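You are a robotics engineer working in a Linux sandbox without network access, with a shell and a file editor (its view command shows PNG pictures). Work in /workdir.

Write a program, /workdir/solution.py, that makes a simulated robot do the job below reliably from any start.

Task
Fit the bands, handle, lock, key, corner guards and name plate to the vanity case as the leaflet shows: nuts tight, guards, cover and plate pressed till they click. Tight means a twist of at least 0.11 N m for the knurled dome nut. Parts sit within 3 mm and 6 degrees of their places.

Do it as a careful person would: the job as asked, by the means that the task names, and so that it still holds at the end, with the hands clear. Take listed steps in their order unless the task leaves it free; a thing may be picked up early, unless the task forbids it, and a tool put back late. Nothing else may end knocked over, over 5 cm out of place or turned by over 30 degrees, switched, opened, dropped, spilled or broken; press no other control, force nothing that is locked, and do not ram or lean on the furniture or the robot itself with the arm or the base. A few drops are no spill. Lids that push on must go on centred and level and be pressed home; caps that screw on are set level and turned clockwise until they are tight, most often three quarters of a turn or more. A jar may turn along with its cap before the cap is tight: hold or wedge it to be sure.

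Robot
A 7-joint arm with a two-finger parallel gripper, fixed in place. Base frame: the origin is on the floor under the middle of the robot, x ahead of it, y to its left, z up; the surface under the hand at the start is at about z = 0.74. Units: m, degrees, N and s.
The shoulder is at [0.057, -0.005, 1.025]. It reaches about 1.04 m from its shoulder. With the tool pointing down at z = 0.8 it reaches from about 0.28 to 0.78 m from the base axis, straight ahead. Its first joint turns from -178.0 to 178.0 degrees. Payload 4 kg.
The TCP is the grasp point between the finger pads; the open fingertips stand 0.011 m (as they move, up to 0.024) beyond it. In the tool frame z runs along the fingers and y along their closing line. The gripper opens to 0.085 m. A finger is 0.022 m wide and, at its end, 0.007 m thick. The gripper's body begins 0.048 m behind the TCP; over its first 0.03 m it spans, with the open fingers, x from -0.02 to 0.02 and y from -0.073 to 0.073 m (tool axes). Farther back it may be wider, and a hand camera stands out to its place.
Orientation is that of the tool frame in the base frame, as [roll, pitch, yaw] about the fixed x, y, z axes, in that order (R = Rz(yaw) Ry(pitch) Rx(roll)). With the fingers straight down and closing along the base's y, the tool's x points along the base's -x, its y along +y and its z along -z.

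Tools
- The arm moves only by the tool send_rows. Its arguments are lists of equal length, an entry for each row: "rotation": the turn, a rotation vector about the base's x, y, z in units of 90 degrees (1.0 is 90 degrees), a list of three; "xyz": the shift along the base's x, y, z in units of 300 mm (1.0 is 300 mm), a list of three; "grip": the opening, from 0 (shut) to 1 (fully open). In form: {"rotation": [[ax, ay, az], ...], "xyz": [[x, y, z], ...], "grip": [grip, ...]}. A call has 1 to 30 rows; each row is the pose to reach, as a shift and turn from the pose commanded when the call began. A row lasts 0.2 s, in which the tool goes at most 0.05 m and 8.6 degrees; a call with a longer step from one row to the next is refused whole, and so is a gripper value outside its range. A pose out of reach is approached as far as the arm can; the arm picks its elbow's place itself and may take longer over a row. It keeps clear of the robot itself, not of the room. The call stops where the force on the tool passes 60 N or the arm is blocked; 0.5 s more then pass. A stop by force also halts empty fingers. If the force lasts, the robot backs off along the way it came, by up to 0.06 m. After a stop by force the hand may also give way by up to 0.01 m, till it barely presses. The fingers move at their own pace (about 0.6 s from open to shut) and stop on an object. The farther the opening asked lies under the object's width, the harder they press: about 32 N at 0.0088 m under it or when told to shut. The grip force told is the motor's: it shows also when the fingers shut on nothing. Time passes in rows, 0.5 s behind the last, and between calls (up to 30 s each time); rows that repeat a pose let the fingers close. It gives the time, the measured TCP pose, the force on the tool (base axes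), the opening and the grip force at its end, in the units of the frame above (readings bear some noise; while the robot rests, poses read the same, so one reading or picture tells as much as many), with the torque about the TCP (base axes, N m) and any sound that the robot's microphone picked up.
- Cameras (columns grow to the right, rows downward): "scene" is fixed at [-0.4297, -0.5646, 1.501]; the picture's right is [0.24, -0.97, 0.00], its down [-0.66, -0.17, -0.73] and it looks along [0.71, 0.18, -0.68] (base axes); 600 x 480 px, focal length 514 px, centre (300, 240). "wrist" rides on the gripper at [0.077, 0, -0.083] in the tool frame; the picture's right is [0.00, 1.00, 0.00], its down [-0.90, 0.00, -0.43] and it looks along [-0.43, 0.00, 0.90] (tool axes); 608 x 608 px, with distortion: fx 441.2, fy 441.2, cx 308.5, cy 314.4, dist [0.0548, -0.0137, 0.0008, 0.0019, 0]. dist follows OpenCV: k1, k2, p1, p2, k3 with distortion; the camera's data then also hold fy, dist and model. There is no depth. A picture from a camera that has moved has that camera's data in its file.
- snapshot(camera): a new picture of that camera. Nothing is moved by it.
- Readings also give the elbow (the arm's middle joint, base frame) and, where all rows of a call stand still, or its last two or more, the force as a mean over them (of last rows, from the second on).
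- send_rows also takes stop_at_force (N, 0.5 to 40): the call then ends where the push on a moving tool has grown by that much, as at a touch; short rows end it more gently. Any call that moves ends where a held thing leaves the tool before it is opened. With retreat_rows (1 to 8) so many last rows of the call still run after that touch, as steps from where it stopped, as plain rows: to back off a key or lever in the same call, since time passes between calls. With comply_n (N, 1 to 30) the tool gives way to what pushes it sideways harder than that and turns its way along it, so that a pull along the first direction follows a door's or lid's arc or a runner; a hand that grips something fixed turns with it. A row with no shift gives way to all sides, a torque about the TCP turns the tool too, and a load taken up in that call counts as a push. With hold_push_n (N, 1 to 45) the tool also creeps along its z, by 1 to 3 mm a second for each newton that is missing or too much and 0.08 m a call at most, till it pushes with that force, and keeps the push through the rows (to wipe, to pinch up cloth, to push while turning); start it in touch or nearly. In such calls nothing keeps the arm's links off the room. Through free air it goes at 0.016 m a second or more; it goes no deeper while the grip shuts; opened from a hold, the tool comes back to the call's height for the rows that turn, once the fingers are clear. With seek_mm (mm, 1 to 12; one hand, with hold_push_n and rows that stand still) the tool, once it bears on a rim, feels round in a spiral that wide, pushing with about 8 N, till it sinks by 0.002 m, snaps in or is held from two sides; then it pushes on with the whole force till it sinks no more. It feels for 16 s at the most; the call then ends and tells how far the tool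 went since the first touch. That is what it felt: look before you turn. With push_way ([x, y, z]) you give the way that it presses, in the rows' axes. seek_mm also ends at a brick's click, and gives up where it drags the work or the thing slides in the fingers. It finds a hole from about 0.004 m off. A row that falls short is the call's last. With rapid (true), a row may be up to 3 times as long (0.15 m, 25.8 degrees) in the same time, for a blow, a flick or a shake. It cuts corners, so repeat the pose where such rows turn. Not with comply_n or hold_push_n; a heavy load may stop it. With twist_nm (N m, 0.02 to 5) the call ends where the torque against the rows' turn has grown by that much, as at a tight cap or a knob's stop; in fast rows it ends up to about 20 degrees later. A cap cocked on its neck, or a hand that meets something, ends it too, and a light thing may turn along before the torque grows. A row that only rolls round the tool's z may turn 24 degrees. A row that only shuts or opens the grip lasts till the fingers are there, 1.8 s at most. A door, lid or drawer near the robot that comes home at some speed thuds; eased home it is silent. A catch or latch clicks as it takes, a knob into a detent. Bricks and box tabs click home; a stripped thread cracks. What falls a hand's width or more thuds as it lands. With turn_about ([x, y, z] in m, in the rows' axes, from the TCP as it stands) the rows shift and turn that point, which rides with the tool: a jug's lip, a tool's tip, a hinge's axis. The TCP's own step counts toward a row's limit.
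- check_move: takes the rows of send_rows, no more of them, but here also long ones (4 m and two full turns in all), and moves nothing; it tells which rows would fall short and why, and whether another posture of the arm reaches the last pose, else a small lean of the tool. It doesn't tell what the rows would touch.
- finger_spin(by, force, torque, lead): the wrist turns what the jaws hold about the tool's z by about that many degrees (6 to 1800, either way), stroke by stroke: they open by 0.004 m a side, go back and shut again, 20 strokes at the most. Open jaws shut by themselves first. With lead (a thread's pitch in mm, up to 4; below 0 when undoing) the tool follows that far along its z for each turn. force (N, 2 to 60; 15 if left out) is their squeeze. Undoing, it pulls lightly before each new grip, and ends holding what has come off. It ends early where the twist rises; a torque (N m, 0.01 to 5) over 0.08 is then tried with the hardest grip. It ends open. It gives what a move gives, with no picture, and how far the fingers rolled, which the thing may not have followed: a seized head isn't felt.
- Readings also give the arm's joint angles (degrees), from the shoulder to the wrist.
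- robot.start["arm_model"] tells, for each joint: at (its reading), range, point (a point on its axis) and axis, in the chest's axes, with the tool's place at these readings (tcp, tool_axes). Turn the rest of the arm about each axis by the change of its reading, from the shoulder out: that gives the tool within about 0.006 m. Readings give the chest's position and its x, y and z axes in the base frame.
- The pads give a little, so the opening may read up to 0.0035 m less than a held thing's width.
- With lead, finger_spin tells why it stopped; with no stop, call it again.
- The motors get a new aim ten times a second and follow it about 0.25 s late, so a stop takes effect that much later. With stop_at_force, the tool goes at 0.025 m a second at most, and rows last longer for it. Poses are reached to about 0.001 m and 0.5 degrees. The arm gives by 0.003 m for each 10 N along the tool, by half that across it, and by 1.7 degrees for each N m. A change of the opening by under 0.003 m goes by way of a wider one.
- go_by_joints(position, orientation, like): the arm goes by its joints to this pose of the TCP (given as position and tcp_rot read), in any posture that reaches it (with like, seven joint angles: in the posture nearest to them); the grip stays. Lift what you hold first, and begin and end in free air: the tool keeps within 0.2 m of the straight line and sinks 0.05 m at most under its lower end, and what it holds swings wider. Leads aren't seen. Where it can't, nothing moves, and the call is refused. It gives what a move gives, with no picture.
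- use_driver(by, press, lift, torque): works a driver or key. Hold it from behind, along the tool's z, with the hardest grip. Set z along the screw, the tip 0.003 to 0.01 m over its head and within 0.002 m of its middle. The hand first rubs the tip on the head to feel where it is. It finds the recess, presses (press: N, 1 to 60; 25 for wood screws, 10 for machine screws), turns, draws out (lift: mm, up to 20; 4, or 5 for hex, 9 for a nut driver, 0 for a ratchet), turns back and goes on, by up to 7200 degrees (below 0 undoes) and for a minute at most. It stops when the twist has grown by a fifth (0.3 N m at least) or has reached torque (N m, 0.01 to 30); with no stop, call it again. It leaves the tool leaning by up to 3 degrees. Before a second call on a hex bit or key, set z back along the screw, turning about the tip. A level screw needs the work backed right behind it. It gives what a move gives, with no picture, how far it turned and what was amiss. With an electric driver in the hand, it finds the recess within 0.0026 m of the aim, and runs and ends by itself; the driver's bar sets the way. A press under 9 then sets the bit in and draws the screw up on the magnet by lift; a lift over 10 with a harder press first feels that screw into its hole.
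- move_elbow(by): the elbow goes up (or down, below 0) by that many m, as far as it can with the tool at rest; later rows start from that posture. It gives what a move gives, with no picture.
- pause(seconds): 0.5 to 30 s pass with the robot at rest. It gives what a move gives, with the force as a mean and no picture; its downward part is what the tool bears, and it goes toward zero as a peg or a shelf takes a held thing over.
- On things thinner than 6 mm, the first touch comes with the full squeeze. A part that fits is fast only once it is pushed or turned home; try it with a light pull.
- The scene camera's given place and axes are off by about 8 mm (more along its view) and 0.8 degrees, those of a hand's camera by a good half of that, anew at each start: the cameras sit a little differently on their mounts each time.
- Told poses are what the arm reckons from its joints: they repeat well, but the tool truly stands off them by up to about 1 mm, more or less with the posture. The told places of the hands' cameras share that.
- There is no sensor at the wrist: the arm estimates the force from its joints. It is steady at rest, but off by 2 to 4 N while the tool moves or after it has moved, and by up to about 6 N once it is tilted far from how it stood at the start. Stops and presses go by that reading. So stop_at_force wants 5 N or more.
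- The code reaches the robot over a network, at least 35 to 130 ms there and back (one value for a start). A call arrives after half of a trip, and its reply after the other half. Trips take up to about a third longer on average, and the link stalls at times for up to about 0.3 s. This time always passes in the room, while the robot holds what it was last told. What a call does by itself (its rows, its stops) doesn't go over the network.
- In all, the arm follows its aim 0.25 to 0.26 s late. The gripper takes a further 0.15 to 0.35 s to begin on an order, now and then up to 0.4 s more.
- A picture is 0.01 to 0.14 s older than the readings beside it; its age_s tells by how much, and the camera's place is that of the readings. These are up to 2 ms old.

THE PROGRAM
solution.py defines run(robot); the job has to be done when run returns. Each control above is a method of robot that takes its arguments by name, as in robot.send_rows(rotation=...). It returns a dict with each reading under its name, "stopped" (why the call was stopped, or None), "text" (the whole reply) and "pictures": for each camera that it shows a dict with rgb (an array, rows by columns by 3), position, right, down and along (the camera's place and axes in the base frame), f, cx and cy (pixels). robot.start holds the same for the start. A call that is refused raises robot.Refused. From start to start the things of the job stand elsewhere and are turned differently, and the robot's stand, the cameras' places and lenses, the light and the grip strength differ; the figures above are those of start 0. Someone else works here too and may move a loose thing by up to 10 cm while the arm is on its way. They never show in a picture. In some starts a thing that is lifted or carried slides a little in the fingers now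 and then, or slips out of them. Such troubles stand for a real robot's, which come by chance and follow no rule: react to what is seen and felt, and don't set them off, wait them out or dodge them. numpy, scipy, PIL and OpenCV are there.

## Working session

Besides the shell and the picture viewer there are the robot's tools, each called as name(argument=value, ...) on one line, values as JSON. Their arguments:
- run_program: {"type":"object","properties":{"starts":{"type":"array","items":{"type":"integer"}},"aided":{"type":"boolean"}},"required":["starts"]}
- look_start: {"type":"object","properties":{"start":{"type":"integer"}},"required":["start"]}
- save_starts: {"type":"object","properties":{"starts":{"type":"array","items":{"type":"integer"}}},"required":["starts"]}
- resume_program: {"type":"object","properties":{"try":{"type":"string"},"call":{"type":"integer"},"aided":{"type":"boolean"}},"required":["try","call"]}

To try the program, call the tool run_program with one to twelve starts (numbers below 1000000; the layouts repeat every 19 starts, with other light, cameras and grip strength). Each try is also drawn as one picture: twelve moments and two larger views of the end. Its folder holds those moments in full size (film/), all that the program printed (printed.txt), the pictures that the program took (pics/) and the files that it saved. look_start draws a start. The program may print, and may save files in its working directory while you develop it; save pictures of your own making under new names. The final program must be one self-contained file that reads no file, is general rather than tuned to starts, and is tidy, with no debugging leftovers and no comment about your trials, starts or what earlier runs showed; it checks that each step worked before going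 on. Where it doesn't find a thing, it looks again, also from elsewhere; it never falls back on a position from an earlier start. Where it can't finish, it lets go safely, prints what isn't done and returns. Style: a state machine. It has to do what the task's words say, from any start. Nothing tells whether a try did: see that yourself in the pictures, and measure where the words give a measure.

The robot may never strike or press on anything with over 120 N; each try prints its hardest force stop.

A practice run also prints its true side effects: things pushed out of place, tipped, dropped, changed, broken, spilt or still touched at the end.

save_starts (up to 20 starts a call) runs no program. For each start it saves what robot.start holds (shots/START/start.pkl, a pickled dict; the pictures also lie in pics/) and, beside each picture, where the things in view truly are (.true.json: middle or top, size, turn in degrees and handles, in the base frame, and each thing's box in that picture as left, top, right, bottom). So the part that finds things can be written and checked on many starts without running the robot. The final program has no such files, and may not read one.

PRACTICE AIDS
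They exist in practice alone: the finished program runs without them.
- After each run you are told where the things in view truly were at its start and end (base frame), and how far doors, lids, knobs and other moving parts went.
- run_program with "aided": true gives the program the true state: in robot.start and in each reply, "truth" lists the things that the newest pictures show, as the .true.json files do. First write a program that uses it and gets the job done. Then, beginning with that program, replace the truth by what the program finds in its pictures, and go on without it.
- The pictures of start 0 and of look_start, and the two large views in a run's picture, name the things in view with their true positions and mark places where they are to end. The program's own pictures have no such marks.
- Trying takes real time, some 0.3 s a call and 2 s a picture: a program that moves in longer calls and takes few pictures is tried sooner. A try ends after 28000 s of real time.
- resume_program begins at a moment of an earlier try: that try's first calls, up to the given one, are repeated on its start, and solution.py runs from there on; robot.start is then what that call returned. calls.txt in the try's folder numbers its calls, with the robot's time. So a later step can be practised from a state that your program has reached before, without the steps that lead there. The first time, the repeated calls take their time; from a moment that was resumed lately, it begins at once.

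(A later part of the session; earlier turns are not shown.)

```bash
cd /workdir && cat src/e_arm.py
```

```text
# ---------------------------------------------------------------- the arm and what it may run into

SHOULDER = np.array([0.06, 0.0, 1.025])
UPPER_ARM, FOREARM, HAND_LENGTH = 0.4208, 0.3143, 0.3095
FULL_SPAN = np.array([[-172, -120, -1, 14, -165, 10, -171], [172, 120, 1, 144, 165, 116, 171]])     # of the joints
EASY_SPAN = np.array([[-168, -115, -1, 25, -140, 18, -160], [168, 115, 1, 140, 140, 112, 160]])     # for making plans
CAMERA_MOUNT = shift(0.077, 0, -0.083) @ turn("y", -25.47) @ turn("z", 90)
WIDE_OPEN = 85.0
PAD_HALF_WIDTH, PAD_THICKNESS = 11.0, 6.7
GIVE = 0.3 * MM     # how far the arm yields to each newton along the tool
ROBOT_STAND = Shape([lathe([(65, -290), (65, 60)], sides=12), slab(200, 200, -330, -285)], spacing=10)


def joints_for(T, span=EASY_SPAN):
    """Joint angles with the elbow up for a pose of the tool, or None if they are not within the span."""
    wrist = T[:3, 3] - HAND_LENGTH * T[:3, 2] - SHOULDER
    d = np.linalg.norm(wrist)
    if d >= UPPER_ARM + FOREARM or np.hypot(*wrist[:2]) < (0.17 if span is EASY_SPAN else 0.14):
        return None
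    q1 = heading(wrist)
    q2 = lean(wrist / d) - np.degrees(np.arccos((UPPER_ARM ** 2 - FOREARM ** 2 + d * d) / (2 * d * UPPER_ARM)))
    q4 = np.degrees(np.arccos((d * d - UPPER_ARM ** 2 - FOREARM ** 2) / (2 * UPPER_ARM * FOREARM)))
    forearm = turn("z", q1) @ turn("y", q2 + q4)
    hand = forearm[:3, :3].T @ T[:3, 2]
    q5, q6 = -heading(hand), lean(hand)
    flange = forearm @ turn("z", -q5) @ turn("y", q6)
    q = np.array([q1, q2, 0.0, q4, q5, q6, wrap(180 - heading(flange[:3, :3].T @ T[:3, 0]))])
    return q if np.all((span[0] < q) & (q < span[1])) else None


def tool_at(q):
    return (shift(*SHOULDER) @ turn("z", q[0]) @ turn("y", q[1]) @ shift(z=UPPER_ARM)
            @ turn("z", -q[2]) @ turn("y", q[3]) @ shift(z=FOREARM)
            @ turn("z", -q[4]) @ turn("y", q[5]) @ shift(z=HAND_LENGTH) @ turn("z", 180 - q[6]))


def raised(T, z):
    """The pose lifted to at least z, and drawn in or out as far as the arm needs for that."""
    T = moved(T, UP * max(z - T[2, 3], 0))
    wrist = T[:3, 3] - HAND_LENGTH * T[:3, 2] - SHOULDER
    out = unit(wrist * (1, 1, 0))
    for step in sorted(np.arange(-0.2, 0.12, 0.01), key=abs):
        if joints_for(moved(T, step * out)) is not None:
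            return moved(T, step * out)
    return None


def fingertip(opening):
    """How far the fingertips stand beyond the TCP (mm)."""
    return np.sqrt(57.15 ** 2 - (opening / 2 - 5.5) ** 2) - 32.95


def finger_boxes(opening):
    """Pad, finger and links of either side in the tool's frame, as rows of x0, x1, y0, y1, z0, z1 (mm)."""
    tip, pad = fingertip(opening), opening / 2
    side = np.array([[-PAD_HALF_WIDTH, PAD_HALF_WIDTH, pad, pad + PAD_THICKNESS, tip - 38, tip],
                     [-7.5, 7.5, pad + 6, pad + 13, tip - 45, tip - 5],
                     [-14.5, 14.5, pad, pad + 20, -60, tip - 33],
                     [-19.5, 19.5, pad, pad + 34, -60, tip - 44]])
    return np.vstack([side, side[:, [0, 1, 3, 2, 4, 5]] * (1, 1, -1, -1, 1, 1)])


HAND_BOXES = np.array([[-23, 23, -76, 76, -105, -45],       # the gripper's body
                       [-42, 42, -45, 45, -150, -76],       # its housing
                       [-50, 50, -50, 50, -365, -135],      # the wrist
                       [55, 106, -20, 20, -125, -72],       # the camera
                       [0, 82, -50, 50, -190, -118]])       # its bracket


def hand_boxes(opening):
    return np.vstack([finger_boxes(opening), HAND_BOXES]) * MM


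def corners_of(boxes):
    return boxes[:, list(itertools.product((0, 1), (2, 3), (4, 5)))].reshape(-1, 3)


def gap_to(boxes, points):
    """How far the nearest of the points is outside the boxes."""
    return np.maximum(boxes[:, None, ::2] - points, points - boxes[:, None, 1::2]).max(axis=2).min(initial=1.0)


@dataclass(eq=False)
class Thing:
    shape: Shape
    pose: np.ndarray

    @property
    def middle(self):
        return apply(self.pose, self.shape.middle)

    @property
    def solids(self):
        return [apply(self.pose, solid) for solid in self.shape.solids]

    @property
    def planes(self):
        back = inv(self.pose)
        return [planes @ back for planes in self.shape.planes]


class Room:
    """The table and the things on it, as obstacles to the hand."""

    def __init__(self, table, things):
        self.table, self.things = table, things
        points = np.vstack([apply(thing.pose, thing.shape.point) for thing in things])
        self.points = points[np.unique(np.round(points / (2.5 * MM)), axis=0, return_index=True)[1]]
        self.blocks = np.array([planes for thing in things for planes in thing.planes if len(planes) == 6])

    def clearance(self, T, opening, load=None):
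        """The least gap (mm) between the hand at T, with the corners of a load, and the obstacles."""
        boxes = hand_boxes(opening)
        if load is not None:
            boxes = np.vstack([boxes, np.c_[load.min(axis=0), load.max(axis=0)].ravel()])
        corners = apply(T, corners_of(boxes))
        least = min(corners[:, 2].min() - self.table, 0.05,
                    (self.blocks[..., :3] @ corners.T + self.blocks[..., 3:]).max(axis=1).min())
        if least > 0:
            points = apply(inv(T), self.points)
            near = (points > boxes[:, ::2].min(axis=0) - least) & (points < boxes[:, 1::2].max(axis=0) + least)
            least = min(least, gap_to(boxes, points[near.all(axis=1)]))
        return least / MM

    def passable(self, path, opening, load, margin):
        """Whether a row of poses keeps the margin (mm), or near its ends not much less than they do."""
        ends = [(T, self.clearance(T, opening, load)) for T in (path[0], path[-1])]
        return all(self.clearance(T, opening, load)
                   >= min(margin, *(room - 0.3 * abs(room) + 4 * margin * gap(T, end)[0] for end, room in ends))
                   for T in path[1:-1])


def screens(things, eye, middle, radius):
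    """The solids of the things that may hide from the eye what lies within the radius of the middle."""
    sight = middle - eye
    found = []
    for thing in things:
        share = np.clip((thing.middle - eye) @ sight / (sight @ sight), 0, 1)
        if np.linalg.norm(eye + share * sight - thing.middle) < thing.shape.radius + radius:
            found += thing.planes
    return found


class Setback(Exception):
    """A step has not worked out."""


def straight(A, B, step=0.02, degrees=5.0):
    distance, angle = gap(A, B)
    n = int(np.ceil(max(distance / step, angle / degrees, 1)))
    return [between(A, B, k / n) for k in range(n + 1)]


def swing(q0, q1):
    n = int(np.abs(q1 - q0).max() / 2.5) + 1
    return [tool_at(q0 + (q1 - q0) * k / n) for k in range(n + 1)]


def drawn_in(q):
    """The posture next to this one in which the hand hangs down high over everything."""
    return np.array([q[0], 14, 0, 76, 0, 90, np.clip(q[6], *EASY_SPAN[:, 6])])


class Arm:
    def __init__(self, robot):
        self.robot = robot
        self.reading = robot.start
        self.aim, self.aim_age = self.pose, 3       # the commanded pose, and how many readings that rests on
        self.asked = WIDE_OPEN
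        self.camera_error = np.eye(4)
        self.load = None                            # the corners of what is held, in the tool's frame
        self.clicks = 0

    @property
    def pose(self):
        return pose(Rotation.from_euler("xyz", self.reading["tcp_rot"], degrees=True).as_matrix(),
                    self.reading["position"])

    @property
    def joints(self):
        return np.array(self.reading["joint angles"], float)

    @property
    def opening(self):
        return float(np.clip(self.reading["gripper_width"] / MM, 0, WIDE_OPEN))

    @property
    def stopped(self):
        return self.reading["stopped"] or ""

    def holds(self, width):
        """Whether the fingers have stopped on something about that wide (mm)."""
        return self.opening > self.asked + 0.4 * (width - self.asked) and abs(self.opening - width) < 5

    def note(self, reading, aim=None, tied=False):
        """Take a reply in. Where the robot has set its own aim, that is worked out from the readings.

        A hand that is tied to something fixed stands off its aim, so its readings tell nothing of that.
        """
        self.reading = reading
        self.clicks += any(sound in str(reading.get("heard", "")) for sound in ("click", "snap"))
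        if aim is not None and not self.stopped and tied:
            self.aim = aim
        elif aim is None or self.stopped or gap(aim, self.pose)[0] > 2 * MM or gap(aim, self.pose)[1] > 1.5:
            self.aim, self.aim_age = self.pose, 0
        else:
            self.aim_age += 1
            self.aim = between(aim, self.pose, 1 / self.aim_age)
        if "left the tool" in self.stopped and self.load is not None:
            raise Setback("the part has slipped out of the fingers")
        return not self.stopped

    def send(self, rows, openings, tied=False, **options):
        """Go through up to 30 poses; tell if nothing has stopped that."""
        reading = self.robot.send_rows(rotation=[(rotvec(T @ inv(self.aim)) / (np.pi / 2)).tolist() for T in rows],
                                       xyz=[((T[:3, 3] - self.aim[:3, 3]) / 0.3).tolist() for T in rows],
                                       grip=[opening / WIDE_OPEN for opening in openings], **options)
        self.asked = openings[-1]
        return self.note(reading, None if "hold_push_n" in options else rows[-1], tied)

    def follow(self, path, **options):
        """Go through the poses; tell if nothing has stopped that."""
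        while path:
            rows = path[:30]
            if self.send(rows, [self.asked] * len(rows), **options):
                path = path[30:]
            elif "left the tool" in self.stopped:
                path = path[np.argmin([np.dot(gap(T, self.pose), (200, 1)) for T in rows]):]
            else:
                return False
        return True

    def line(self, T, step=0.03):
        if not self.follow(straight(self.aim, T, step, 7.0)[1:]):
            raise Setback(self.stopped)

    def feel(self, T, force, step=0.002):
        """Creep toward a pose; tell if the hand has touched something on the way."""
        return not self.follow(straight(self.aim, T, step)[1:], stop_at_force=force)

    def push(self, force, roll=0, **options):
        """Press downward, rolling by so many degrees meanwhile; give the pose that the tool got to."""
        angles = [0] * 4 + list(np.linspace(0, roll, int(np.ceil(roll / 8)) + 1)[1:])
        self.follow([self.aim @ turn("z", a) for a in angles], hold_push_n=force, push_way=[0, 0, -1], **options)
        reached = self.pose
        if not self.stopped:
            self.aim = moved(reached, -GIVE * max(self.reading["wrist_force"][2], 0) * UP)
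            self.follow([reached], tied=True)
        return reached

    def grip(self, opening):
        self.asked = float(np.clip(opening, 0, WIDE_OPEN))
        self.follow([self.aim], tied=True)

    def rest(self):
        self.note(self.robot.pause(seconds=0.5), None if self.stopped else self.aim, tied=True)

    def ratchet(self, start, strokes, degrees, opening):
        """From this pose, shut the fingers, roll clockwise, open them and roll back; tell if nothing has stopped that.

        All joints take part in a roll, so the tool would stray in a faster one.
        """
        rolls = [start @ turn("z", a) for a in np.linspace(0, degrees, 5)]
        return self.follow([start], tied=True) and self.send(
            (rolls + rolls[::-1]) * strokes, ([0.0] * len(rolls) + [opening] * len(rolls)) * strokes, tied=True)

    def jump(self, T):
        """Swing the joints to a pose."""
        q = joints_for(T, FULL_SPAN)
        try:
            self.aim_age = 10
            self.note(self.robot.go_by_joints(
                position=T[:3, 3].tolist(), like=q.tolist(),
                orientation=Rotation.from_matrix(T[:3, :3]).as_euler("xyz", degrees=True).tolist()), T)
        except self.robot.Refused:
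            self.follow(swing(self.joints, q)[1:])
        if self.stopped:
            raise Setback(self.stopped)

    def _short_way(self, A, B, room, margin=10):
        """Whether the joints can follow the straight way between two poses, and nothing is in it."""
        path = straight(A, B)
        joints = [joints_for(T, FULL_SPAN) for T in path[1:]]
        if any(q is None for q in joints) or np.abs(np.diff(joints, axis=0)).max(initial=0) > 25:
            return False
        return room.passable(path, self.opening, self.load, margin)

    def _free_swing(self, q0, q1, room, margin=40):
        return room.passable(swing(q0, q1), self.opening, self.load, margin)

    def _ways_up(self, T, room):
        """Rows of poses that lead from T up into free air, the lowest first."""
        for height in (0.17, 0.23, 0.30):
            for margin, back in itertools.product((10, 1), (0, 0.05, 0.1)):
                way = [T, T @ shift(z=-back), raised(T @ shift(z=-back), room.table + height)]
                if (way[-1] is not None and room.clearance(way[-1], self.opening, self.load) > 40
                        and all(gap(A, B)[0] < MM or self._short_way(A, B, room, margin) for A, B in zip(way, way[1:]))):
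                    yield way
                    break

    def _way_out(self, T, room):
        """Poses that lead out of a tight spot: back along the fingers, and then along a random tree of swings."""
        chance = np.random.default_rng(0)
        for margin in (12, 3):
            starts = [T @ shift(z=-back) for back in (0, 0.03, 0.06)]
            starts = [joints_for(B, FULL_SPAN) for B in starts if self._short_way(T, B, room, 1)]
            tree = [[q] for q in starts or [self.joints]]
            for _ in range(400):
                way = tree[chance.integers(len(tree))]
                q = way[-1] + 0.15 * (drawn_in(way[-1]) - way[-1]) + chance.normal(0, 8, 7) * (1, 1, 0, 1, 2, 2, 3)
                if joints_for(tool_at(q), FULL_SPAN) is not None and self._free_swing(way[-1], q, room, margin):
                    tree.append(way := way + [q])
                    if room.clearance(tool_at(q), self.opening, self.load) > 40 and self._free_swing(q, drawn_in(q), room):
                        return [T] + [B for q0, q1 in zip(way, way[1:]) for B in swing(q0, q1)]
        raise Setback("there is no free way for the hand")

    def _route(self, goal, room):
        """The way up from here, the poses to swing through, and the way down to the goal."""
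        ups, downs = (list(self._ways_up(T, room)) for T in (self.aim, goal))
        for tight in (False, True):
            for ways, T in ((ups, self.aim), (downs, goal)):
                if tight or not ways:
                    ways.append(self._way_out(T, room))
            pairs = sorted(itertools.product(ups, downs), key=lambda pair: sum(way[-1][2, 3] for way in pair))
            for high, (up, down) in itertools.product(([], [0], [1], [0, 1]), pairs):
                ends = [joints_for(way[-1], FULL_SPAN) for way in (up, down)]
                route = [ends[0], *(drawn_in(ends[k]) for k in high), ends[1]]
                if all(self._free_swing(q0, q1, room) for q0, q1 in zip(route, route[1:])):
                    return up, [tool_at(q) for q in route[1:]], down[::-1]
        raise Setback("there is no free way for the hand")

    def _through(self, poses):
        path = [T for A, B in zip([self.aim, *poses], poses) if gap(A, B)[0] > 0.2 * MM or gap(A, B)[1] > 0.1
                for T in straight(A, B, 0.03, 7.0)[1:]]
        if not self.follow(path):
            raise Setback(self.stopped)

    def travel(self, goal, room):
        """Bring the tool to a pose through free air."""
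        q = joints_for(goal, FULL_SPAN)
        if q is None:
            raise Setback("the place is out of reach")
        for _ in range(2):
            down = [goal]
            if np.abs(q - self.joints).max() > 70 or not self._short_way(self.aim, goal, room):
                up, stops, down = self._route(goal, room)
                self._through(up)
                for T in stops:
                    self.jump(T)
            self._through(down)
            distance, angle = gap(self.pose, goal)
            if distance < 5 * MM and angle < 3:
                return
        raise Setback("the arm has fallen short of its aim")

    def look(self):
        """A new picture of the hand's camera, with the fingers left out."""
        view = View(self.robot.snapshot(camera="wrist")["pictures"]["wrist"])
        view.tool = pose((view.camera @ inv(CAMERA_MOUNT))[:3, :3], self.reading["position"])
        view.camera = view.tool @ CAMERA_MOUNT @ self.camera_error
        view.fingers = [apply(view.tool, box(*b) * MM) for b in finger_boxes(self.opening)]
        view.open = view.whole & ~view.halo_of(view.fingers, 4)
        return view
```

```bash
cd /workdir && for f in d_view f_plan g_find; do grep -v '#DBG$' -n src/$f.py | awk -F: -v f=$f '{l=$0; sub(/^[^:]*:/,"",l); if (length(l)>120) print f":"$0}'; done; cat dev/sub.py
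```

```text
d_view:156:                brass=self._patches(brass), label=self._patches((yellow - np.maximum(red, 0) > 0.33) | pale | (light > 5.45)),
d_view:280:            slopes = np.einsum("kij,ij->ik", view.project(np.array([apply(T, points) for T in nearby])) - pixels, normals)
f_plan:157:        harm = np.where(self.usual, 0, np.where(gain, 4, 11) + angle_of(self.ends[:, 2]) / 40) + swings / 25 + falls / 0.025
f_plan:235:        return all(joints_for(B, FULL_SPAN) is not None for B in poses) and all(room.clearance(B, 0) > 1.5 for B in poses)
g_find:81:    outside = np.vstack([on_board(itertools.product((-230, 230), heights)), [(-20, y, 0) for y in range(-200, 201, 50)]])
g_find:94:        fits = [(home_in(shape, views, guesses, 0.025, leeway(10, 0.5, 0.1, 3)), shape) for shape in (RAIL_TRAY, BLOCK_TRAY)]
g_find:107:        errors = [inv(level @ nudge(x[6:])) @ view.tool @ CAMERA_MOUNT @ nudge(x[:6]) @ C for view, C in zip(views, seen)]
g_find:222:        fits = [right_way_up(kind, views, fit(kind.shape, views, T, leeway(6, 6, 6, 8), (10, 8, 5, 3, 2))) for T in starts]
g_find:284:        free = best_from(guess @ shift(y=y * MM) for y in {KEY: (0, -2, 2), BAND: (0, -4, 4, -8, 8)}.get(part.kind, [0]))
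g_find:287:            tilted = best_from(free.pose @ middle @ turn(axis, a) @ inv(middle) for axis in "xy" for a in (-12, -7, 7, 12))
g_find:373:                found = fit(kind.shape, [view.screened(tray.planes) for view in views], place, leeway(1.5, 0.5, 2, 2), (4, 3, 2))
g_find:378:        return [(tray, tray.pose @ TRAY_SEATS[kind]) for tray in self.trays if tray.shape is BLOCK_TRAY and kind in TRAY_SEATS]
g_find:383:        for blot in sorted(self.blots(views, kind.material), key=lambda blot: abs(np.log(blot.size / kind.shape.radius / 2))):
g_find:406:            kinds = [kind for kind in dict.fromkeys(k for k, _ in LEAFLET_STEPS[len(self.fitted):]) if kind.material == material]
def sub(f,a,b,n=1):
    f='/workdir/src/'+f if '/' not in f else f
    s=open(f).read(); assert s.count(a)>=1,(f,a); open(f,'w').write(s.replace(a,b) if n==0 else s.replace(a,b,n))
def between(f,a,b,new):
    "replace from the start of a up to (not including) b"
    f='/workdir/src/'+f if '/' not in f else f
    s=open(f).read(); i=s.index(a); j=s.index(b,i+1) if b else len(s); open(f,'w').write(s[:i]+new+s[j:])
```

```bash
cd /workdir && sed -n 283,383p src/h_job.py
```

```text
        def elsewhere():
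            views = self.sweep(heading(table.case.pose[:3, 3] - SHOULDER) + wrap(11 * self.setbacks + 11, 36))
            table.take_stock(views)
            dbg("stock", *table.loose)  #DBG
            return turns_up() or any(turns_up(place, 0.22 + 0.8 * kind.shape.radius)
                                     for place, _ in table.likely_places(kind, views)[:3 + self.setbacks])

        if not (turns_up(self.astray, 0.24 + 0.08 * (self.setbacks % 2) + kind.shape.radius / 2) or elsewhere()):
            raise Setback(f"a {kind.name} is not to be seen")
        self.part.fallen = True
        return State.INSPECT

    def inspect(self):
        part, table = self.part, self.table
        corners = apply(part.pose, part.shape.corners)
        self.views = self.look_at(corners, 0.165 + 0.8 * part.shape.radius, 2 + part.fallen, part)
        if table.on_case(part):
            self.see_case(self.views)
        found = Fit(part.pose) if part.fallen else table.match(part.kind, self.views, part.middle, 0.01, part, part.pose)
        if found.score < 0.65 - part.kind.faintness:
            found = table.ransack(part.kind, self.views, part.middle, 0.025, [part.pose, found.pose], part)
        dbg("match", part.kind.name, found)  #DBG
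        if found.score < RECOGNISED - np.clip(part.score - RECOGNISED, 0, 0.1):
            table.loose.remove(part)
            table.mirages.append(part)
            self.astray = part.middle if self.astray is None else self.astray
            raise Setback(f"the {part.kind.name} is not where it was")
        part.pose = found.pose
        part.pose, part.score, self.astray = table.refine(part, self.views, found.pose).pose, found.score, None
        return State.PLAN

    def seats(self, kind):
        """The poses, with costs, at which a kind of part is still to be fitted."""
        return [(T, 0.0) for other, place in self.todo if other is kind for T in kind.twins(self.table.case.pose @ place)]

    def assign(self, goal):
        """Note the seat that the part is meant for, and the leaflet's step that goes with it."""
        part, case = self.part, self.table.case.pose
        part.place = inv(case) @ goal
        self.step = min((step for step in self.todo if step[0] is part.kind), key=lambda step: gap(step[1], part.place))
        if part.kind is NUT:
            self.stroke = inv(case) @ stroke_start(case @ self.step[1], self.table.room(part))

    def plan(self):
        part, table = self.part, self.table
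        case, room = table.case.pose, table.room(part)
        if part.turned_by and lean(part.pose[:3, 2]) > max(lean(part.turned_by.start[:3, 2]) - 20, 60):
            part.failed.append(part.turned_by.tool)
        part.turned_by = None
        grasp = direct = best_grasp(part.kind, [(part.pose, 0.0)], self.seats(part.kind), room, part.failed)
        if direct.cost > (4 + 3 * part.shifts) * (4 if part.kind is KEY else 1) and part.shifts < PATIENCE:
            grasp = interim_grasp(part.kind, part.pose, table.free_spots(part), self.seats(part.kind), room, part.failed) or direct
            if grasp.goal is None:
                return State.DRAG
        if grasp.goal is None:
            raise Setback(f"there is no way to take the {part.kind.name}")
        self.grasp, self.step = grasp, None
        if grasp is direct:
            self.assign(grasp.goal)
            if part.kind is NUT:
                part.place = pose((self.stroke @ inv(grasp.tool))[:3, :3], part.place[:3, 3])
        dbg("grasp", part.kind.name, float(grasp.pinch.width), grasp.tool, float(grasp.opening), grasp.cost, direct.cost, self.step and self.step[1], grasp.goal)  #DBG
        return State.PICK

    # ------------------------------------------------------------ states that handle a part

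    def hold(self, held):
        self.held = held
        self.arm.load = None if held is None else apply(held, self.part.shape.corners)

    def let_go(self, spare=LET_GO):
        arm = self.arm
        self.part.pose = arm.pose @ self.held
        arm.grip(self.grasp.pinch.width + spare)
        self.hold(None)
        self.table.loose.append(self.part)
        arm.line(arm.aim @ shift(z=-0.035), step=0.012)

    def drag(self):
        arm, part, table = self.arm, self.part, self.table
        part.score, part.shifts = part.score - 0.3, part.shifts + 1
        T, by = best_drag(part, table.room(part), table.shifts_for(part))
        arm.grip(0)
        arm.travel(T @ shift(z=-0.035), table.room())
        if arm.feel(T @ shift(z=0.012), 5, 0.004):
            arm.follow([moved(arm.aim, -1.5 * MM * UP)], tied=True)
        arm.feel(moved(arm.aim, by), 14, 0.005)
        dbg("DRAGGED", by, arm.pose[:3, 3] - T[:3, 3])  #DBG
        part.pose = moved(part.pose, (arm.pose - T)[:3, 3] * (1, 1, 0))
        arm.line(arm.aim @ shift(z=-0.035), step=0.012)
        return State.INSPECT

    def pick(self):
        arm, part, grasp, table = self.arm, self.part, self.grasp, self.table
        width = grasp.pinch.width
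        part.failed.append(grasp.tool)
        arm.grip(grasp.opening)
        arm.travel(part.pose @ grasp.tool @ shift(z=-0.035), table.room())
        view = self.look()
        found = table.refine(part, [view, *self.views], part.pose)
        share, length = agreement(part.shape, table.unblocked([view], part.middle, part.shape.radius, part), found.pose, 2)
```

```bash
cd /workdir && cat src/g_find.py
```

```text
# ---------------------------------------------------------------- finding the things on the table

WOOD_TINT = np.array([0.23, 0.42])
CELL = 0.01
FLOOR_GRID = np.dstack(np.meshgrid(np.arange(-0.8, 1.3, CELL), np.arange(-1.2, 1.2, CELL), 0.0))


def colour_cast(views):
    """How far the camera's colours are off, judged by the trays."""
    wood = np.hstack([view.tints()[:2, view.material("wood") & view.open > 0] for view in views])
    return np.median(wood, axis=1) - WOOD_TINT if wood.size > 20000 else np.zeros(2)


def floor_map(views, material, z):
    """For each cell of a level, the pictures that show the material there less those that show another, over all."""
    votes = counts = 0
    for view in views:
        pixels = view.project(FLOOR_GRID + z * UP)
        seen = view.shows(pixels)
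        votes = votes + seen * (2.0 * view.shows(pixels, view.material(material)) - 1)
        counts = counts + seen
    return np.float32(votes / np.maximum(counts, 1))


def spot(views, material, level, inside, outside, count=1, facing=180):
    """Rough poses at which the inside points (mm) of a big thing show its material and the outside ones don't.

    The thing's x points away from the robot, to within facing degrees.
    """
    maps = {z: floor_map(views, material, level + z * MM) for z in {*inside[:, 2], *outside[:, 2]}}
    maps = {z: np.where(votes == 0, 0.2, (votes + 1) / 2) for z, votes in maps.items()}
    spins = np.arange(0, 360, 4)
    scores = np.zeros((len(spins), *FLOOR_GRID.shape[:2]), np.float32)
    for score, spin in zip(scores, spins):
        for points, weight in ((inside, 1.0), (outside, -0.6)):
            for (x, y, _), z in zip(np.round(apply(turn("z", spin), points) * MM / CELL).astype(int), points[:, 2]):
                score += np.roll(maps[z], (-y, -x), (0, 1)) * (weight / len(points))
        score[np.abs(wrap(heading((FLOOR_GRID - SHOULDER).T).T - spin)) > facing] = -1
    found = []
    for _ in range(count):
        k, row, column = np.unravel_index(scores.argmax(), scores.shape)
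        found.append(Fit(shift(*FLOOR_GRID[row, column, :2], level) @ turn("z", spins[k]), scores.max()))
        scores[:, np.linalg.norm(FLOOR_GRID - FLOOR_GRID[row, column], axis=2) < 0.24] = -1
    return found


def spot_oblong(views, material, level, length, width, count=1):
    steps = np.linspace(-1, 1, 5)
    lattice = np.array([[a, b, 0] for a in steps for b in steps])
    rim = lattice[np.abs(lattice).max(axis=1) == 1]
    return spot(views, material, level, lattice * (length / 2 - 10, width / 2 - 10, 0),
                rim * (length / 2 + 10, width / 2 + 10, 0), count)


def best_views(shape, T, views, count):
    """The pictures that show the most of a thing."""
    lengths = [view.outline(shape, T)[3].sum() for view in views]
    return [views[i] for i in np.argsort(lengths)[::-1][:count] if lengths[i] > 0.3 * max(lengths)]


def home_in(shape, views, guesses, radius, sigma, slack=5):
    """The best fit of a big thing that is within the radius of one of the guesses."""
    views = best_views(shape, guesses[0], views, 3)
    starts = search(shape, views[0], guesses, radius, slack) if views else []
    fits = [fit(shape, views, start.pose, sigma, (12, 8, 8, 5, 3, 2)) for start in starts]
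    return max(fits, key=score_of, default=Fit(guesses[0]))


def find_case(views, table):
    rough, = spot_oblong(views, "red", table + CASE_SIZE[2] * MM, *CASE_SIZE[:2])
    guesses = [rough.pose @ turn("z", a + b) for a in (0, 180) for b in range(-12, 13, 2)]
    return home_in(CASE, views, guesses, 0.04, leeway(10, 10, 0.5, 3))


def find_leaflet(views, table):
    def on_board(places):
        return apply(LEAFLET_LEAN, [(0, y, z) for y, z in places]).round()

    heights = (10, 60, 120, 180, 240)
    inside = on_board(itertools.product(np.linspace(-200, 200, 13), heights))
    outside = np.vstack([on_board(itertools.product((-230, 230), heights)), [(-20, y, 0) for y in range(-200, 201, 50)]])
    rough, = spot(views, "print", table, inside, outside, facing=70)
    traced = [view.traced(view.material("print")) for view in views]
    guesses = [rough.pose @ turn("z", a) for a in range(-10, 11, 2)]
    found = home_in(LEAFLET, traced, guesses, 0.04, leeway(20, 0.3, 0.05, 3), 9)
    dbg("leaflet", rough, found)  #DBG
    return [Thing(LEAFLET_STAND, found.pose if found.score > 0.3 else rough.pose)] if rough.score > 0.4 else []


def find_trays(views, table):
    trays = []
    for rough in spot_oblong(views, "wood", table + 9 * MM, *np.ptp(BOARD, axis=0)[:2], count=2):
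        guesses = [moved(rough.pose, -9 * MM * UP) @ turn("z", a + b) for a in (0, 180) for b in range(-6, 7, 2)]
        fits = [(home_in(shape, views, guesses, 0.025, leeway(10, 0.5, 0.1, 3)), shape) for shape in (RAIL_TRAY, BLOCK_TRAY)]
        found, shape = max(fits, key=lambda item: item[0].score)
        if found.score > 0.4:
            trays.append(Thing(shape, found.pose))
    return trays


def hand_eye(views, cases):
    """How the hand's camera sits off its told place, and the case's pose, from the case as each picture has it."""
    seen = [inv(view.camera) @ T for view, T in zip(views, cases)]
    level = shift(*cases[0][:3, 3]) @ turn("z", heading(cases[0][:3, 0]))

    def misses(x):
        errors = [inv(level @ nudge(x[6:])) @ view.tool @ CAMERA_MOUNT @ nudge(x[:6]) @ C for view, C in zip(views, seen)]
        return np.r_[np.ravel([np.r_[E[:3, 3], rotvec(E)] / leeway(0.3, 0.3, 0.1, 0.05) for E in errors]),
                     x / np.r_[leeway(5, 8, 0.5, 0.5), leeway(50, 50, 0.15, 5)]]

    x = least_squares(misses, np.zeros(12), x_scale=1e-3, loss="soft_l1").x
    return nudge(x[:6]), level @ nudge(x[6:])


def right_way_up(kind, views, found):
    """Of a fit and its overturned twin, the one that agrees with the label, the stitches or the bore that show."""
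    view = max(views, key=lambda view: abs(unit(apply(inv(found.pose), view.eye))[2]))
    facing = unit(apply(inv(found.pose), view.eye))[2]
    if kind not in WAISTS or found.score < 0.4 or abs(facing) < 0.5:
        return found
    overturn = shift(z=2 * WAISTS[kind] * MM) @ turn("y", 180)
    twin = fit(kind.shape, views, found.pose @ overturn, leeway(2, 2, 3, 3))
    top, underside = (found, twin) if facing > 0 else (twin, found)
    if kind is BAND:
        top_shows = agreement(BAND_STITCHES, views, underside.pose @ overturn)[0] > 0.15
    elif kind is NUT:
        top_shows = agreement(NUT_BORE, views, underside.pose)[0] < 0.6
    else:
        label = view.cover_of([apply(found.pose, slab(30, 8, 3, 4) * MM)]) & view.open > 0
        top_shows = np.median(view.tints()[1, label]) < 0.55 if label.any() else facing > 0
    return top if top_shows else underside


@dataclass(eq=False)
class Part(Thing):
    kind: Kind = None
    score: float = 0.0
    failed: list = field(default_factory=list)      # the grasps that have not worked
    place: np.ndarray = None                        # its seat in the case's frame
    fallen: bool = False                            # whether it may lie in any way and on anything
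    shifts: int = 0                                 # how often it has been moved so as to be taken anew
    turned_by: Grasp = None                         # the grasp with which it has just been set aside


@dataclass
class Blot:
    """A patch of one material in a picture."""
    view: View
    pixels: tuple
    place: np.ndarray
    size: float
    area: float     # mm squared

    def lies_on(self, things):
        return self.view.cover_of([solid for thing in things for solid in thing.solids])[self.pixels].mean() > 0.2


class Table:
    """What is known of the things on the table."""

    def __init__(self, case):
        self.case = Thing(CASE_BODY, case)
        self.level = case[2, 3] - CASE_SIZE[2] * MM
        self.trays, self.loose, self.fitted = [], [], []
        self.fixtures = [Thing(ROBOT_STAND, shift(*SHOULDER))]
        self.bare = None
        self.mirages = []       # parts that a closer look has not borne out

    def standing(self, T):
        """The pose next to T in which the case stands level on the table."""
        return shift(*T[:2, 3], self.level + CASE_SIZE[2] * MM) @ turn("z", heading(T[:3, 0]))

    def on_case(self, thing):
        return thing.middle[2] > self.case.pose[2, 3] - 0.015

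    def mounted(self, without=None):
        return [Thing(part.shape, self.case.pose @ part.pose) for part in self.fitted if part is not without]

    def room(self, without=None):
        things = [self.case, *self.fixtures, *self.trays, *self.loose, *self.mounted(without)]
        return Room(self.level, [thing for thing in things if thing is not without])

    def unblocked(self, views, middle, radius, without=None):
        """The pictures that face a place, with all that may stand before it as screens."""
        things = [t for t in (self.case, *self.fixtures, *self.loose, *self.mounted()) if t is not without]
        things += [Thing(KEY_RACK, tray.pose) for tray in self.trays if tray.shape is BLOCK_TRAY]
        return [view.screened(screens(things, view.eye, middle, radius)) for view in views
                if view.shows(view.project(middle + ring(radius / 2, 0, sides=6))).any()]

    def ground(self, places):
        """The heights of what things at these places would lie on."""
        feet, height = places * (1, 1, 0) + (self.level + 4 * MM) * UP, 0
        for thing, top in ((self.case, CASE_SIZE[2]), *((tray, 9) for tray in self.trays)):
            height = np.maximum(height, top * (depth_outside(thing.planes[0], feet) < 0))
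        return self.level + height * MM

    def overlap(self, kind, T, without):
        """How deep (mm) a part at T would be in the table or in other things."""
        corners, cores = apply(T, kind.shape.corners), apply(T, kind.shape.cores)
        depths = [self.level - corners[:, 2].min()]
        depths += [-depth_outside(thing.planes[0], corners).min() for thing in (self.case, *self.fixtures)]
        for part, thing in zip(self.loose + self.fitted, self.loose + self.mounted()):
            mistakable = part in self.fitted or part.kind.material == kind.material
            if mistakable and part is not without and part.kind is not HOLDERS.get(kind):
                depths += [0.02 for planes in thing.planes if depth_outside(planes, cores).min() < -0.5 * MM]
        return max(depths) / MM

    def merit(self, kind, views, found):
        """How well a fit explains the pictures: by its edges, and by filling a patch of its material."""
        fill, overlap = [], []
        for view, material in itertools.product(views, [kind.material] + ["dim"] * (kind is BARREL)):
            cover = view.cover_of([apply(found.pose, solid) for solid in kind.shape.solids]) & view.open
            patch = view.material(material)
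            both = np.count_nonzero(cover & patch)
            around = cv2.dilate(cover, np.ones((15, 15), np.uint8)) & patch
            fill.append(both / (np.count_nonzero(cover) + 1))
            overlap.append(both / (np.count_nonzero(cover | around) + 1))
        return (2 * found.score + max(overlap)) / 3 * min(max(fill) / 0.6, 1)

    def best_fit(self, kind, views, starts, without, by_edges):
        """The best of the fits from these poses; by_edges tells whether they will do without the right colour."""
        fits = [right_way_up(kind, views, fit(kind.shape, views, T, leeway(6, 6, 6, 8), (10, 8, 5, 3, 2))) for T in starts]
        longest = max([found.score * found.length for found in fits] + [1])
        for found in fits:
            unusual = lean(found.pose[:3, 2]) > kind.rests[0][0] + 35
            found.raw = found.score  #DBG
            found.score = (max(self.merit(kind, views, found), by_edges * (found.score + kind.faintness - 0.2))
                           - 0.25 * (1 - found.score * found.length / longest) - 0.02 * unusual
                           - max(self.overlap(kind, found.pose, without) - 4, 0) / 30)
        self.last_fits = fits  #DBG
        return max(fits, key=score_of, default=Fit(np.eye(4)))

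    def alike(self, kind, place, radius, without):
        """The known parts near a place that are of the same material as a kind."""
        return [thing for part, thing in zip(self.loose + self.fitted, self.loose + self.mounted())
                if part.kind.material == kind.material and part is not without
                and np.linalg.norm(thing.middle - place) < radius + thing.shape.radius]

    def match(self, kind, views, place, radius, without=None, hint=None, lead=None):
        """The best fit of a kind of part that lies as the hint has it, or at rest within the radius of a place."""
        views = self.unblocked(views, place, kind.shape.radius + radius, without)
        foot = shift(*place[:2], self.ground(place))
        views = best_views(kind.shape, foot @ kind.lying(0, 0) if hint is None else hint, views, 3)
        if not views:
            return Fit(foot)
        lead = lead or views[0]
        step = min(15, round(0.3 / kind.shape.radius))
        slack = 2 * round(0.0016 * lead.scale(place)) + 1
        alike = self.alike(kind, place, radius + kind.shape.radius, without)
        unexplained = lead.open & ~lead.halo_of([solid for thing in alike for solid in thing.solids]) if alike else None
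        starts = [] if hint is None else [hint]
        for rests, count in ((kind.rests[:1], 2), (kind.rests[1:], 3)):
            guesses = [foot @ turn("z", a) @ kind.lying(tilt, side) for tilt, side in rests
                       for a in range(0, 360 if tilt % 180 else int(kind.symmetry) or 1, step)]
            starts += [start.pose for start in search(kind.shape, lead, guesses, radius, slack, count, unexplained)]
        return self.best_fit(kind, views, starts, without, hint is not None)

    def ransack(self, kind, views, place, radius, hints=(), without=None):
        """The best fit of a kind of part within the radius of a place, however it lies and whatever it lies on."""
        shape, room = kind.shape, self.room(without)
        views = self.unblocked(views, place, shape.radius + radius, without)
        step = max(0.0014, shape.radius / 40)
        columns = np.dstack(np.meshgrid(*[np.arange(-radius, radius, step)] * 2, 0.0)).reshape(-1, 3)
        columns = columns[np.linalg.norm(columns, axis=1) < radius] + place * (1, 1, 0)
        places = (columns + np.arange(self.level + MM, self.level + 0.15, 2 * step)[:, None, None] * UP).reshape(-1, 3)
        rise = places[:, 2] - self.ground(places)
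        propped = cKDTree(room.points).query(places, distance_upper_bound=shape.radius + 0.003)[0] < 1
        places = places[(rise > 0) & (propped | (rise < np.median(np.ptp(shape.corners, axis=0)) / 2 + 0.012))]
        if not views:
            return Fit(shift(*place))
        bare = [view.without_edges_of([*room.things, Thing(CASE, self.case.pose)]) for view in views]
        loose = [solid for part in self.loose if part is not without for solid in part.solids]
        patches = [view.material(kind.material) & ~view.halo_of(loose) & (kind is not KEY) for view in views]
        starts = [start.pose for start in hunt(shape, bare, patches, kind.attitudes(), places, self.level, 16)]
        starts += [T for T in hints if np.linalg.norm((apply(T, shape.middle) - place)[:2]) < radius]
        return self.best_fit(kind, bare if kind is KEY else views, starts, without, kind is KEY)

    def refine(self, part, views, guess):
        """The pose of a loose part, taken to lie flat unless the pictures speak against it."""
        def best_from(guesses):
            return max((fit(part.shape, views, T, leeway(2, 2, 4, 4), (5, 3, 2, 2)) for T in guesses), key=score_of)

        views = self.unblocked(views, part.middle, part.shape.radius, part)
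        free = best_from(guess @ shift(y=y * MM) for y in {KEY: (0, -2, 2), BAND: (0, -4, 4, -8, 8)}.get(part.kind, [0]))
        if free.score < 0.7 - part.kind.faintness:
            middle = shift(*part.shape.middle)
            tilted = best_from(free.pose @ middle @ turn(axis, a) @ inv(middle) for axis in "xy" for a in (-12, -7, 7, 12))
            free = tilted if tilted.score > free.score + 0.08 else free
        up = free.pose[:3, :3] @ max(part.kind.resting_ups, key=lambda up: up @ free.pose[2, :3])
        middle = shift(*apply(free.pose, part.shape.middle))
        level = middle @ righting(up) @ inv(middle) @ free.pose
        flat = fit(part.shape, views, level, leeway(2, 2, 0.02, 4), (4, 3, 2))
        foot = min(apply(flat.pose, part.shape.corners), key=itemgetter(2))
        rise = foot[2] - self.ground(foot)
        options = [(free.score, free), (flat.score + 0.03 * (lean(up) < 10), flat)]
        if rise < 0 or rise < 4 * MM and np.ptp(apply(flat.pose, part.shape.corners)[:, 2]) < 5 * MM:
            grounded = fit(part.shape, views, moved(flat.pose, -rise * UP), leeway(2, 0.01, 0.02, 4), (4, 3, 2))
            options.append((grounded.score + 0.06, grounded))
        dbg("refine", *[option[1] for option in options])  #DBG
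        shot(views[0], [(part.shape, free.pose)], "refine")  #DBG
        return max(options, key=itemgetter(0))[1]

    def blots(self, views, material):
        """The patches of a material that no known thing accounts for."""
        known = [solid for thing in (*self.fixtures, *self.loose, *self.mounted()) for solid in thing.solids]
        known += [apply(self.case.pose, solid) for solid in CASE_TRIM]
        found = []
        for view in views:
            ahead = [solid for solid in known if apply(inv(view.camera), solid)[:, 2].max() > 0.05]
            mask = view.material(material) & ~view.halo_of(ahead)
            count, labels, stats, centres = cv2.connectedComponentsWithStats(mask)
            for k in range(1, count):
                place = view.on_level(centres[k], self.case.pose[2, 3] + 0.008)
                if self.ground(place) < self.level + 0.05:
                    place = view.on_level(centres[k], self.level + 0.015)
                scale = np.linalg.norm(place - view.eye) / view.focal[0]
                size, area = np.hypot(*stats[k, 2:4]) * scale, stats[k, 4] * (scale / MM) ** 2
                if area > 90 and size < 0.35 and self.over_table(place):
                    cut = np.any(cv2.dilate(np.uint8(labels == k), None) > view.open)
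                    found.append((scale + cut, Blot(view, np.nonzero(labels == k), place, size, area)))
        return [blot for _, blot in sorted(found, key=cost_of)]

    def outlying(self, places, wings=0.0):
        """How far places are outside the area between the case, the trays and the leaflet, drawn out by wings."""
        standing = np.vstack([apply(t.pose, t.shape.corners) for t in (self.case, *self.trays, *self.fixtures[1:])])
        along = wings * unit(self.trays[0].middle - self.trays[-1].middle) if self.trays else 0
        rim = ConvexHull(np.vstack([standing + along, standing - along])[:, :2]).equations
        return (places[..., :2] @ rim[:, :2].T + rim[:, 2]).max(axis=-1)

    def over_table(self, place):
        near = np.linalg.norm(FLOOR_GRID[..., :2] - place[:2], axis=2) < 0.05
        within_reach = np.linalg.norm((place - SHOULDER)[:2]) < 1.0
        return within_reach and (self.outlying(place) < 0.01 or self.bare[near].mean() > 0.15)

    def free_spots(self, part):
        """A few places within easy reach where there is room for the part and the hand, with their costs."""
        inland = cv2.erode(np.uint8(self.bare), np.ones((9, 9), np.uint8)) > 0
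        for tray in self.trays:
            inland |= depth_outside(tray.planes[0], FLOOR_GRID + (self.level + 4 * MM) * UP) < 0
        top = cv2.morphologyEx(np.uint8(self.bare | (self.outlying(FLOOR_GRID) < 0)), cv2.MORPH_CLOSE, np.ones((9, 9)))
        rim = np.minimum(cv2.distanceTransform(top, cv2.DIST_L2, 3) * CELL, 0.04 - self.outlying(FLOOR_GRID, 0.2))
        inland &= rim > 0.07
        cells = FLOOR_GRID[inland] + (self.level + 4 * MM) * UP
        points = self.room(part).points
        space = cKDTree(points[:, :2]).query(cells[:, :2])[0] - min(part.shape.radius, 0.045)
        walls = cKDTree(points[points[:, 2] > self.level + 0.06, :2]).query(cells[:, :2])[0]
        for thing in (self.case, *self.fixtures):
            space[depth_outside(thing.planes[0], cells) < 0] = 0
        reach = np.linalg.norm((cells - SHOULDER)[:, :2], axis=1)
        cost = ((reach - 0.5) / 0.16) ** 2 + 0.02 / np.maximum(space, 1e-4) + (0.07 / (walls + 1e-4)) ** 2
        cost += ((0.08 + part.shape.radius) / rim[inland]) ** 2
        spots = []
        while len(spots) < 4 and cost.min(initial=9) < 7:
            cell = cells[cost.argmin()]
            spots.append((np.r_[cell[:2], self.ground(cell)], cost.min()))
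            cost[np.linalg.norm(cells - cell, axis=1) < 0.09] = 9
        return spots

    def shifts_for(self, part):
        """The shifts that take a part neither up a step nor toward the table's edge."""
        shifts = np.vstack([ring(radius, 0, sides=18) for radius in (0.02, 0.04, 0.07)])
        return shifts[(self.ground(part.middle + shifts) <= self.ground(part.middle))
                      & (self.outlying(part.middle + shifts) < max(self.outlying(part.middle), -0.02))]

    def missing(self, kind):
        return (sum(k is kind for k, _ in LEAFLET_STEPS)
                - sum(part.kind is kind for part in self.loose + self.fitted))

    def look_on_trays(self, views):
        """Add the parts that stand in places of their own on a tray."""
        for kind in TRAY_SEATS:
            for tray, place in self.tray_seats(kind):
                found = fit(kind.shape, [view.screened(tray.planes) for view in views], place, leeway(1.5, 0.5, 2, 2), (4, 3, 2))
                if found.score + kind.faintness > RECOGNISED and found.length > 40:
                    self.admit(Part(kind.shape, found.pose, kind, found.score + kind.faintness))

    def tray_seats(self, kind):
        return [(tray, tray.pose @ TRAY_SEATS[kind]) for tray in self.trays if tray.shape is BLOCK_TRAY and kind in TRAY_SEATS]

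    def likely_places(self, kind, views):
        """Where blots of a kind's material lie, those most like it in size first, and how far off it may be."""
        places = []
        for blot in sorted(self.blots(views, kind.material), key=lambda blot: abs(np.log(blot.size / kind.shape.radius / 2))):
            if all(np.linalg.norm(blot.place - place) > radius + kind.shape.radius / 2 for place, radius in places):
                places.append((blot.place, min(abs(blot.size / 2 - kind.shape.radius) + 0.025, 0.065)))
        return places

    def seek(self, kind, views, place, hints):
        """Add the likeliest part of a kind that is not yet known, from close pictures of a place."""
        hints = [*hints, *(T for _, T in self.tray_seats(kind))]
        near = [(other, radius) for other, radius in self.likely_places(kind, views)
                if 0.05 < np.linalg.norm((other - place)[:2]) < 0.25]
        parts = []
        for middle, radius in [(place, 0.065), *near[:3]]:
            if all(part.score < 0.7 for part in parts):
                found = self.ransack(kind, views, middle, radius, hints)
                dbg("ransack", kind.name, found)  #DBG
                parts.append(Part(kind.shape, found.pose, kind, found.score))
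        for part in sorted(parts, key=score_of, reverse=True):
            if part.score > RECOGNISED and self.admit(part):
                break

    def take_stock(self, views):
        """Add the parts that show in the pictures and are not yet known."""
        for material in ("brass", "dark", "leather", "steel", "label"):
            kinds = [kind for kind in dict.fromkeys(k for k, _ in LEAFLET_STEPS[len(self.fitted):]) if kind.material == material]
            if any(self.missing(kind) > 0 for kind in kinds):
                tried = []
                while self.recognise(views, kinds, self.blots(views, material), tried):
                    pass
        self.loose.sort(key=score_of)
        for part in list(self.loose):
            if self.missing(part.kind) < 0:
                self.loose.remove(part)

    def recognise(self, views, kinds, blots, tried):
        """Add the parts that the blots turn out to be, and note the places of the other blots as tried."""
        new = []
        for blot in blots:
            if blot.lies_on(new) or sum(np.linalg.norm(blot.place - place) < 0.02 for place in tried) > 1:
                continue
            fits = [(self.match(kind, views, blot.place, min(abs(blot.size / 2 - kind.shape.radius) + 0.015, 0.08),
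                                lead=blot.view), kind)
                    for kind in kinds if blot.area > 0.12 * (kind.shape.radius / MM) ** 2]
            found, kind = max(fits, key=lambda item: item[0].score, default=(Fit(None), None))
            if found.score > RECOGNISED and self.admit(Part(kind.shape, found.pose, kind, found.score)):
                new.append(self.loose[-1])
            else:
                tried.append(blot.place)
        return new

    def admit(self, part):
        """Add a part, unless another is there already or closer looks have spoken against it."""
        def near(other):
            return np.linalg.norm(other.middle - part.middle) < 0.012

        doubts = sum(near(other) and other.kind is part.kind for other in self.mirages)
        if any(map(near, self.loose)) or doubts and part.score < RECOGNISED + 0.12 * doubts:
            return False
        self.loose.append(part)
        return True


RECOGNISED = 0.5
```

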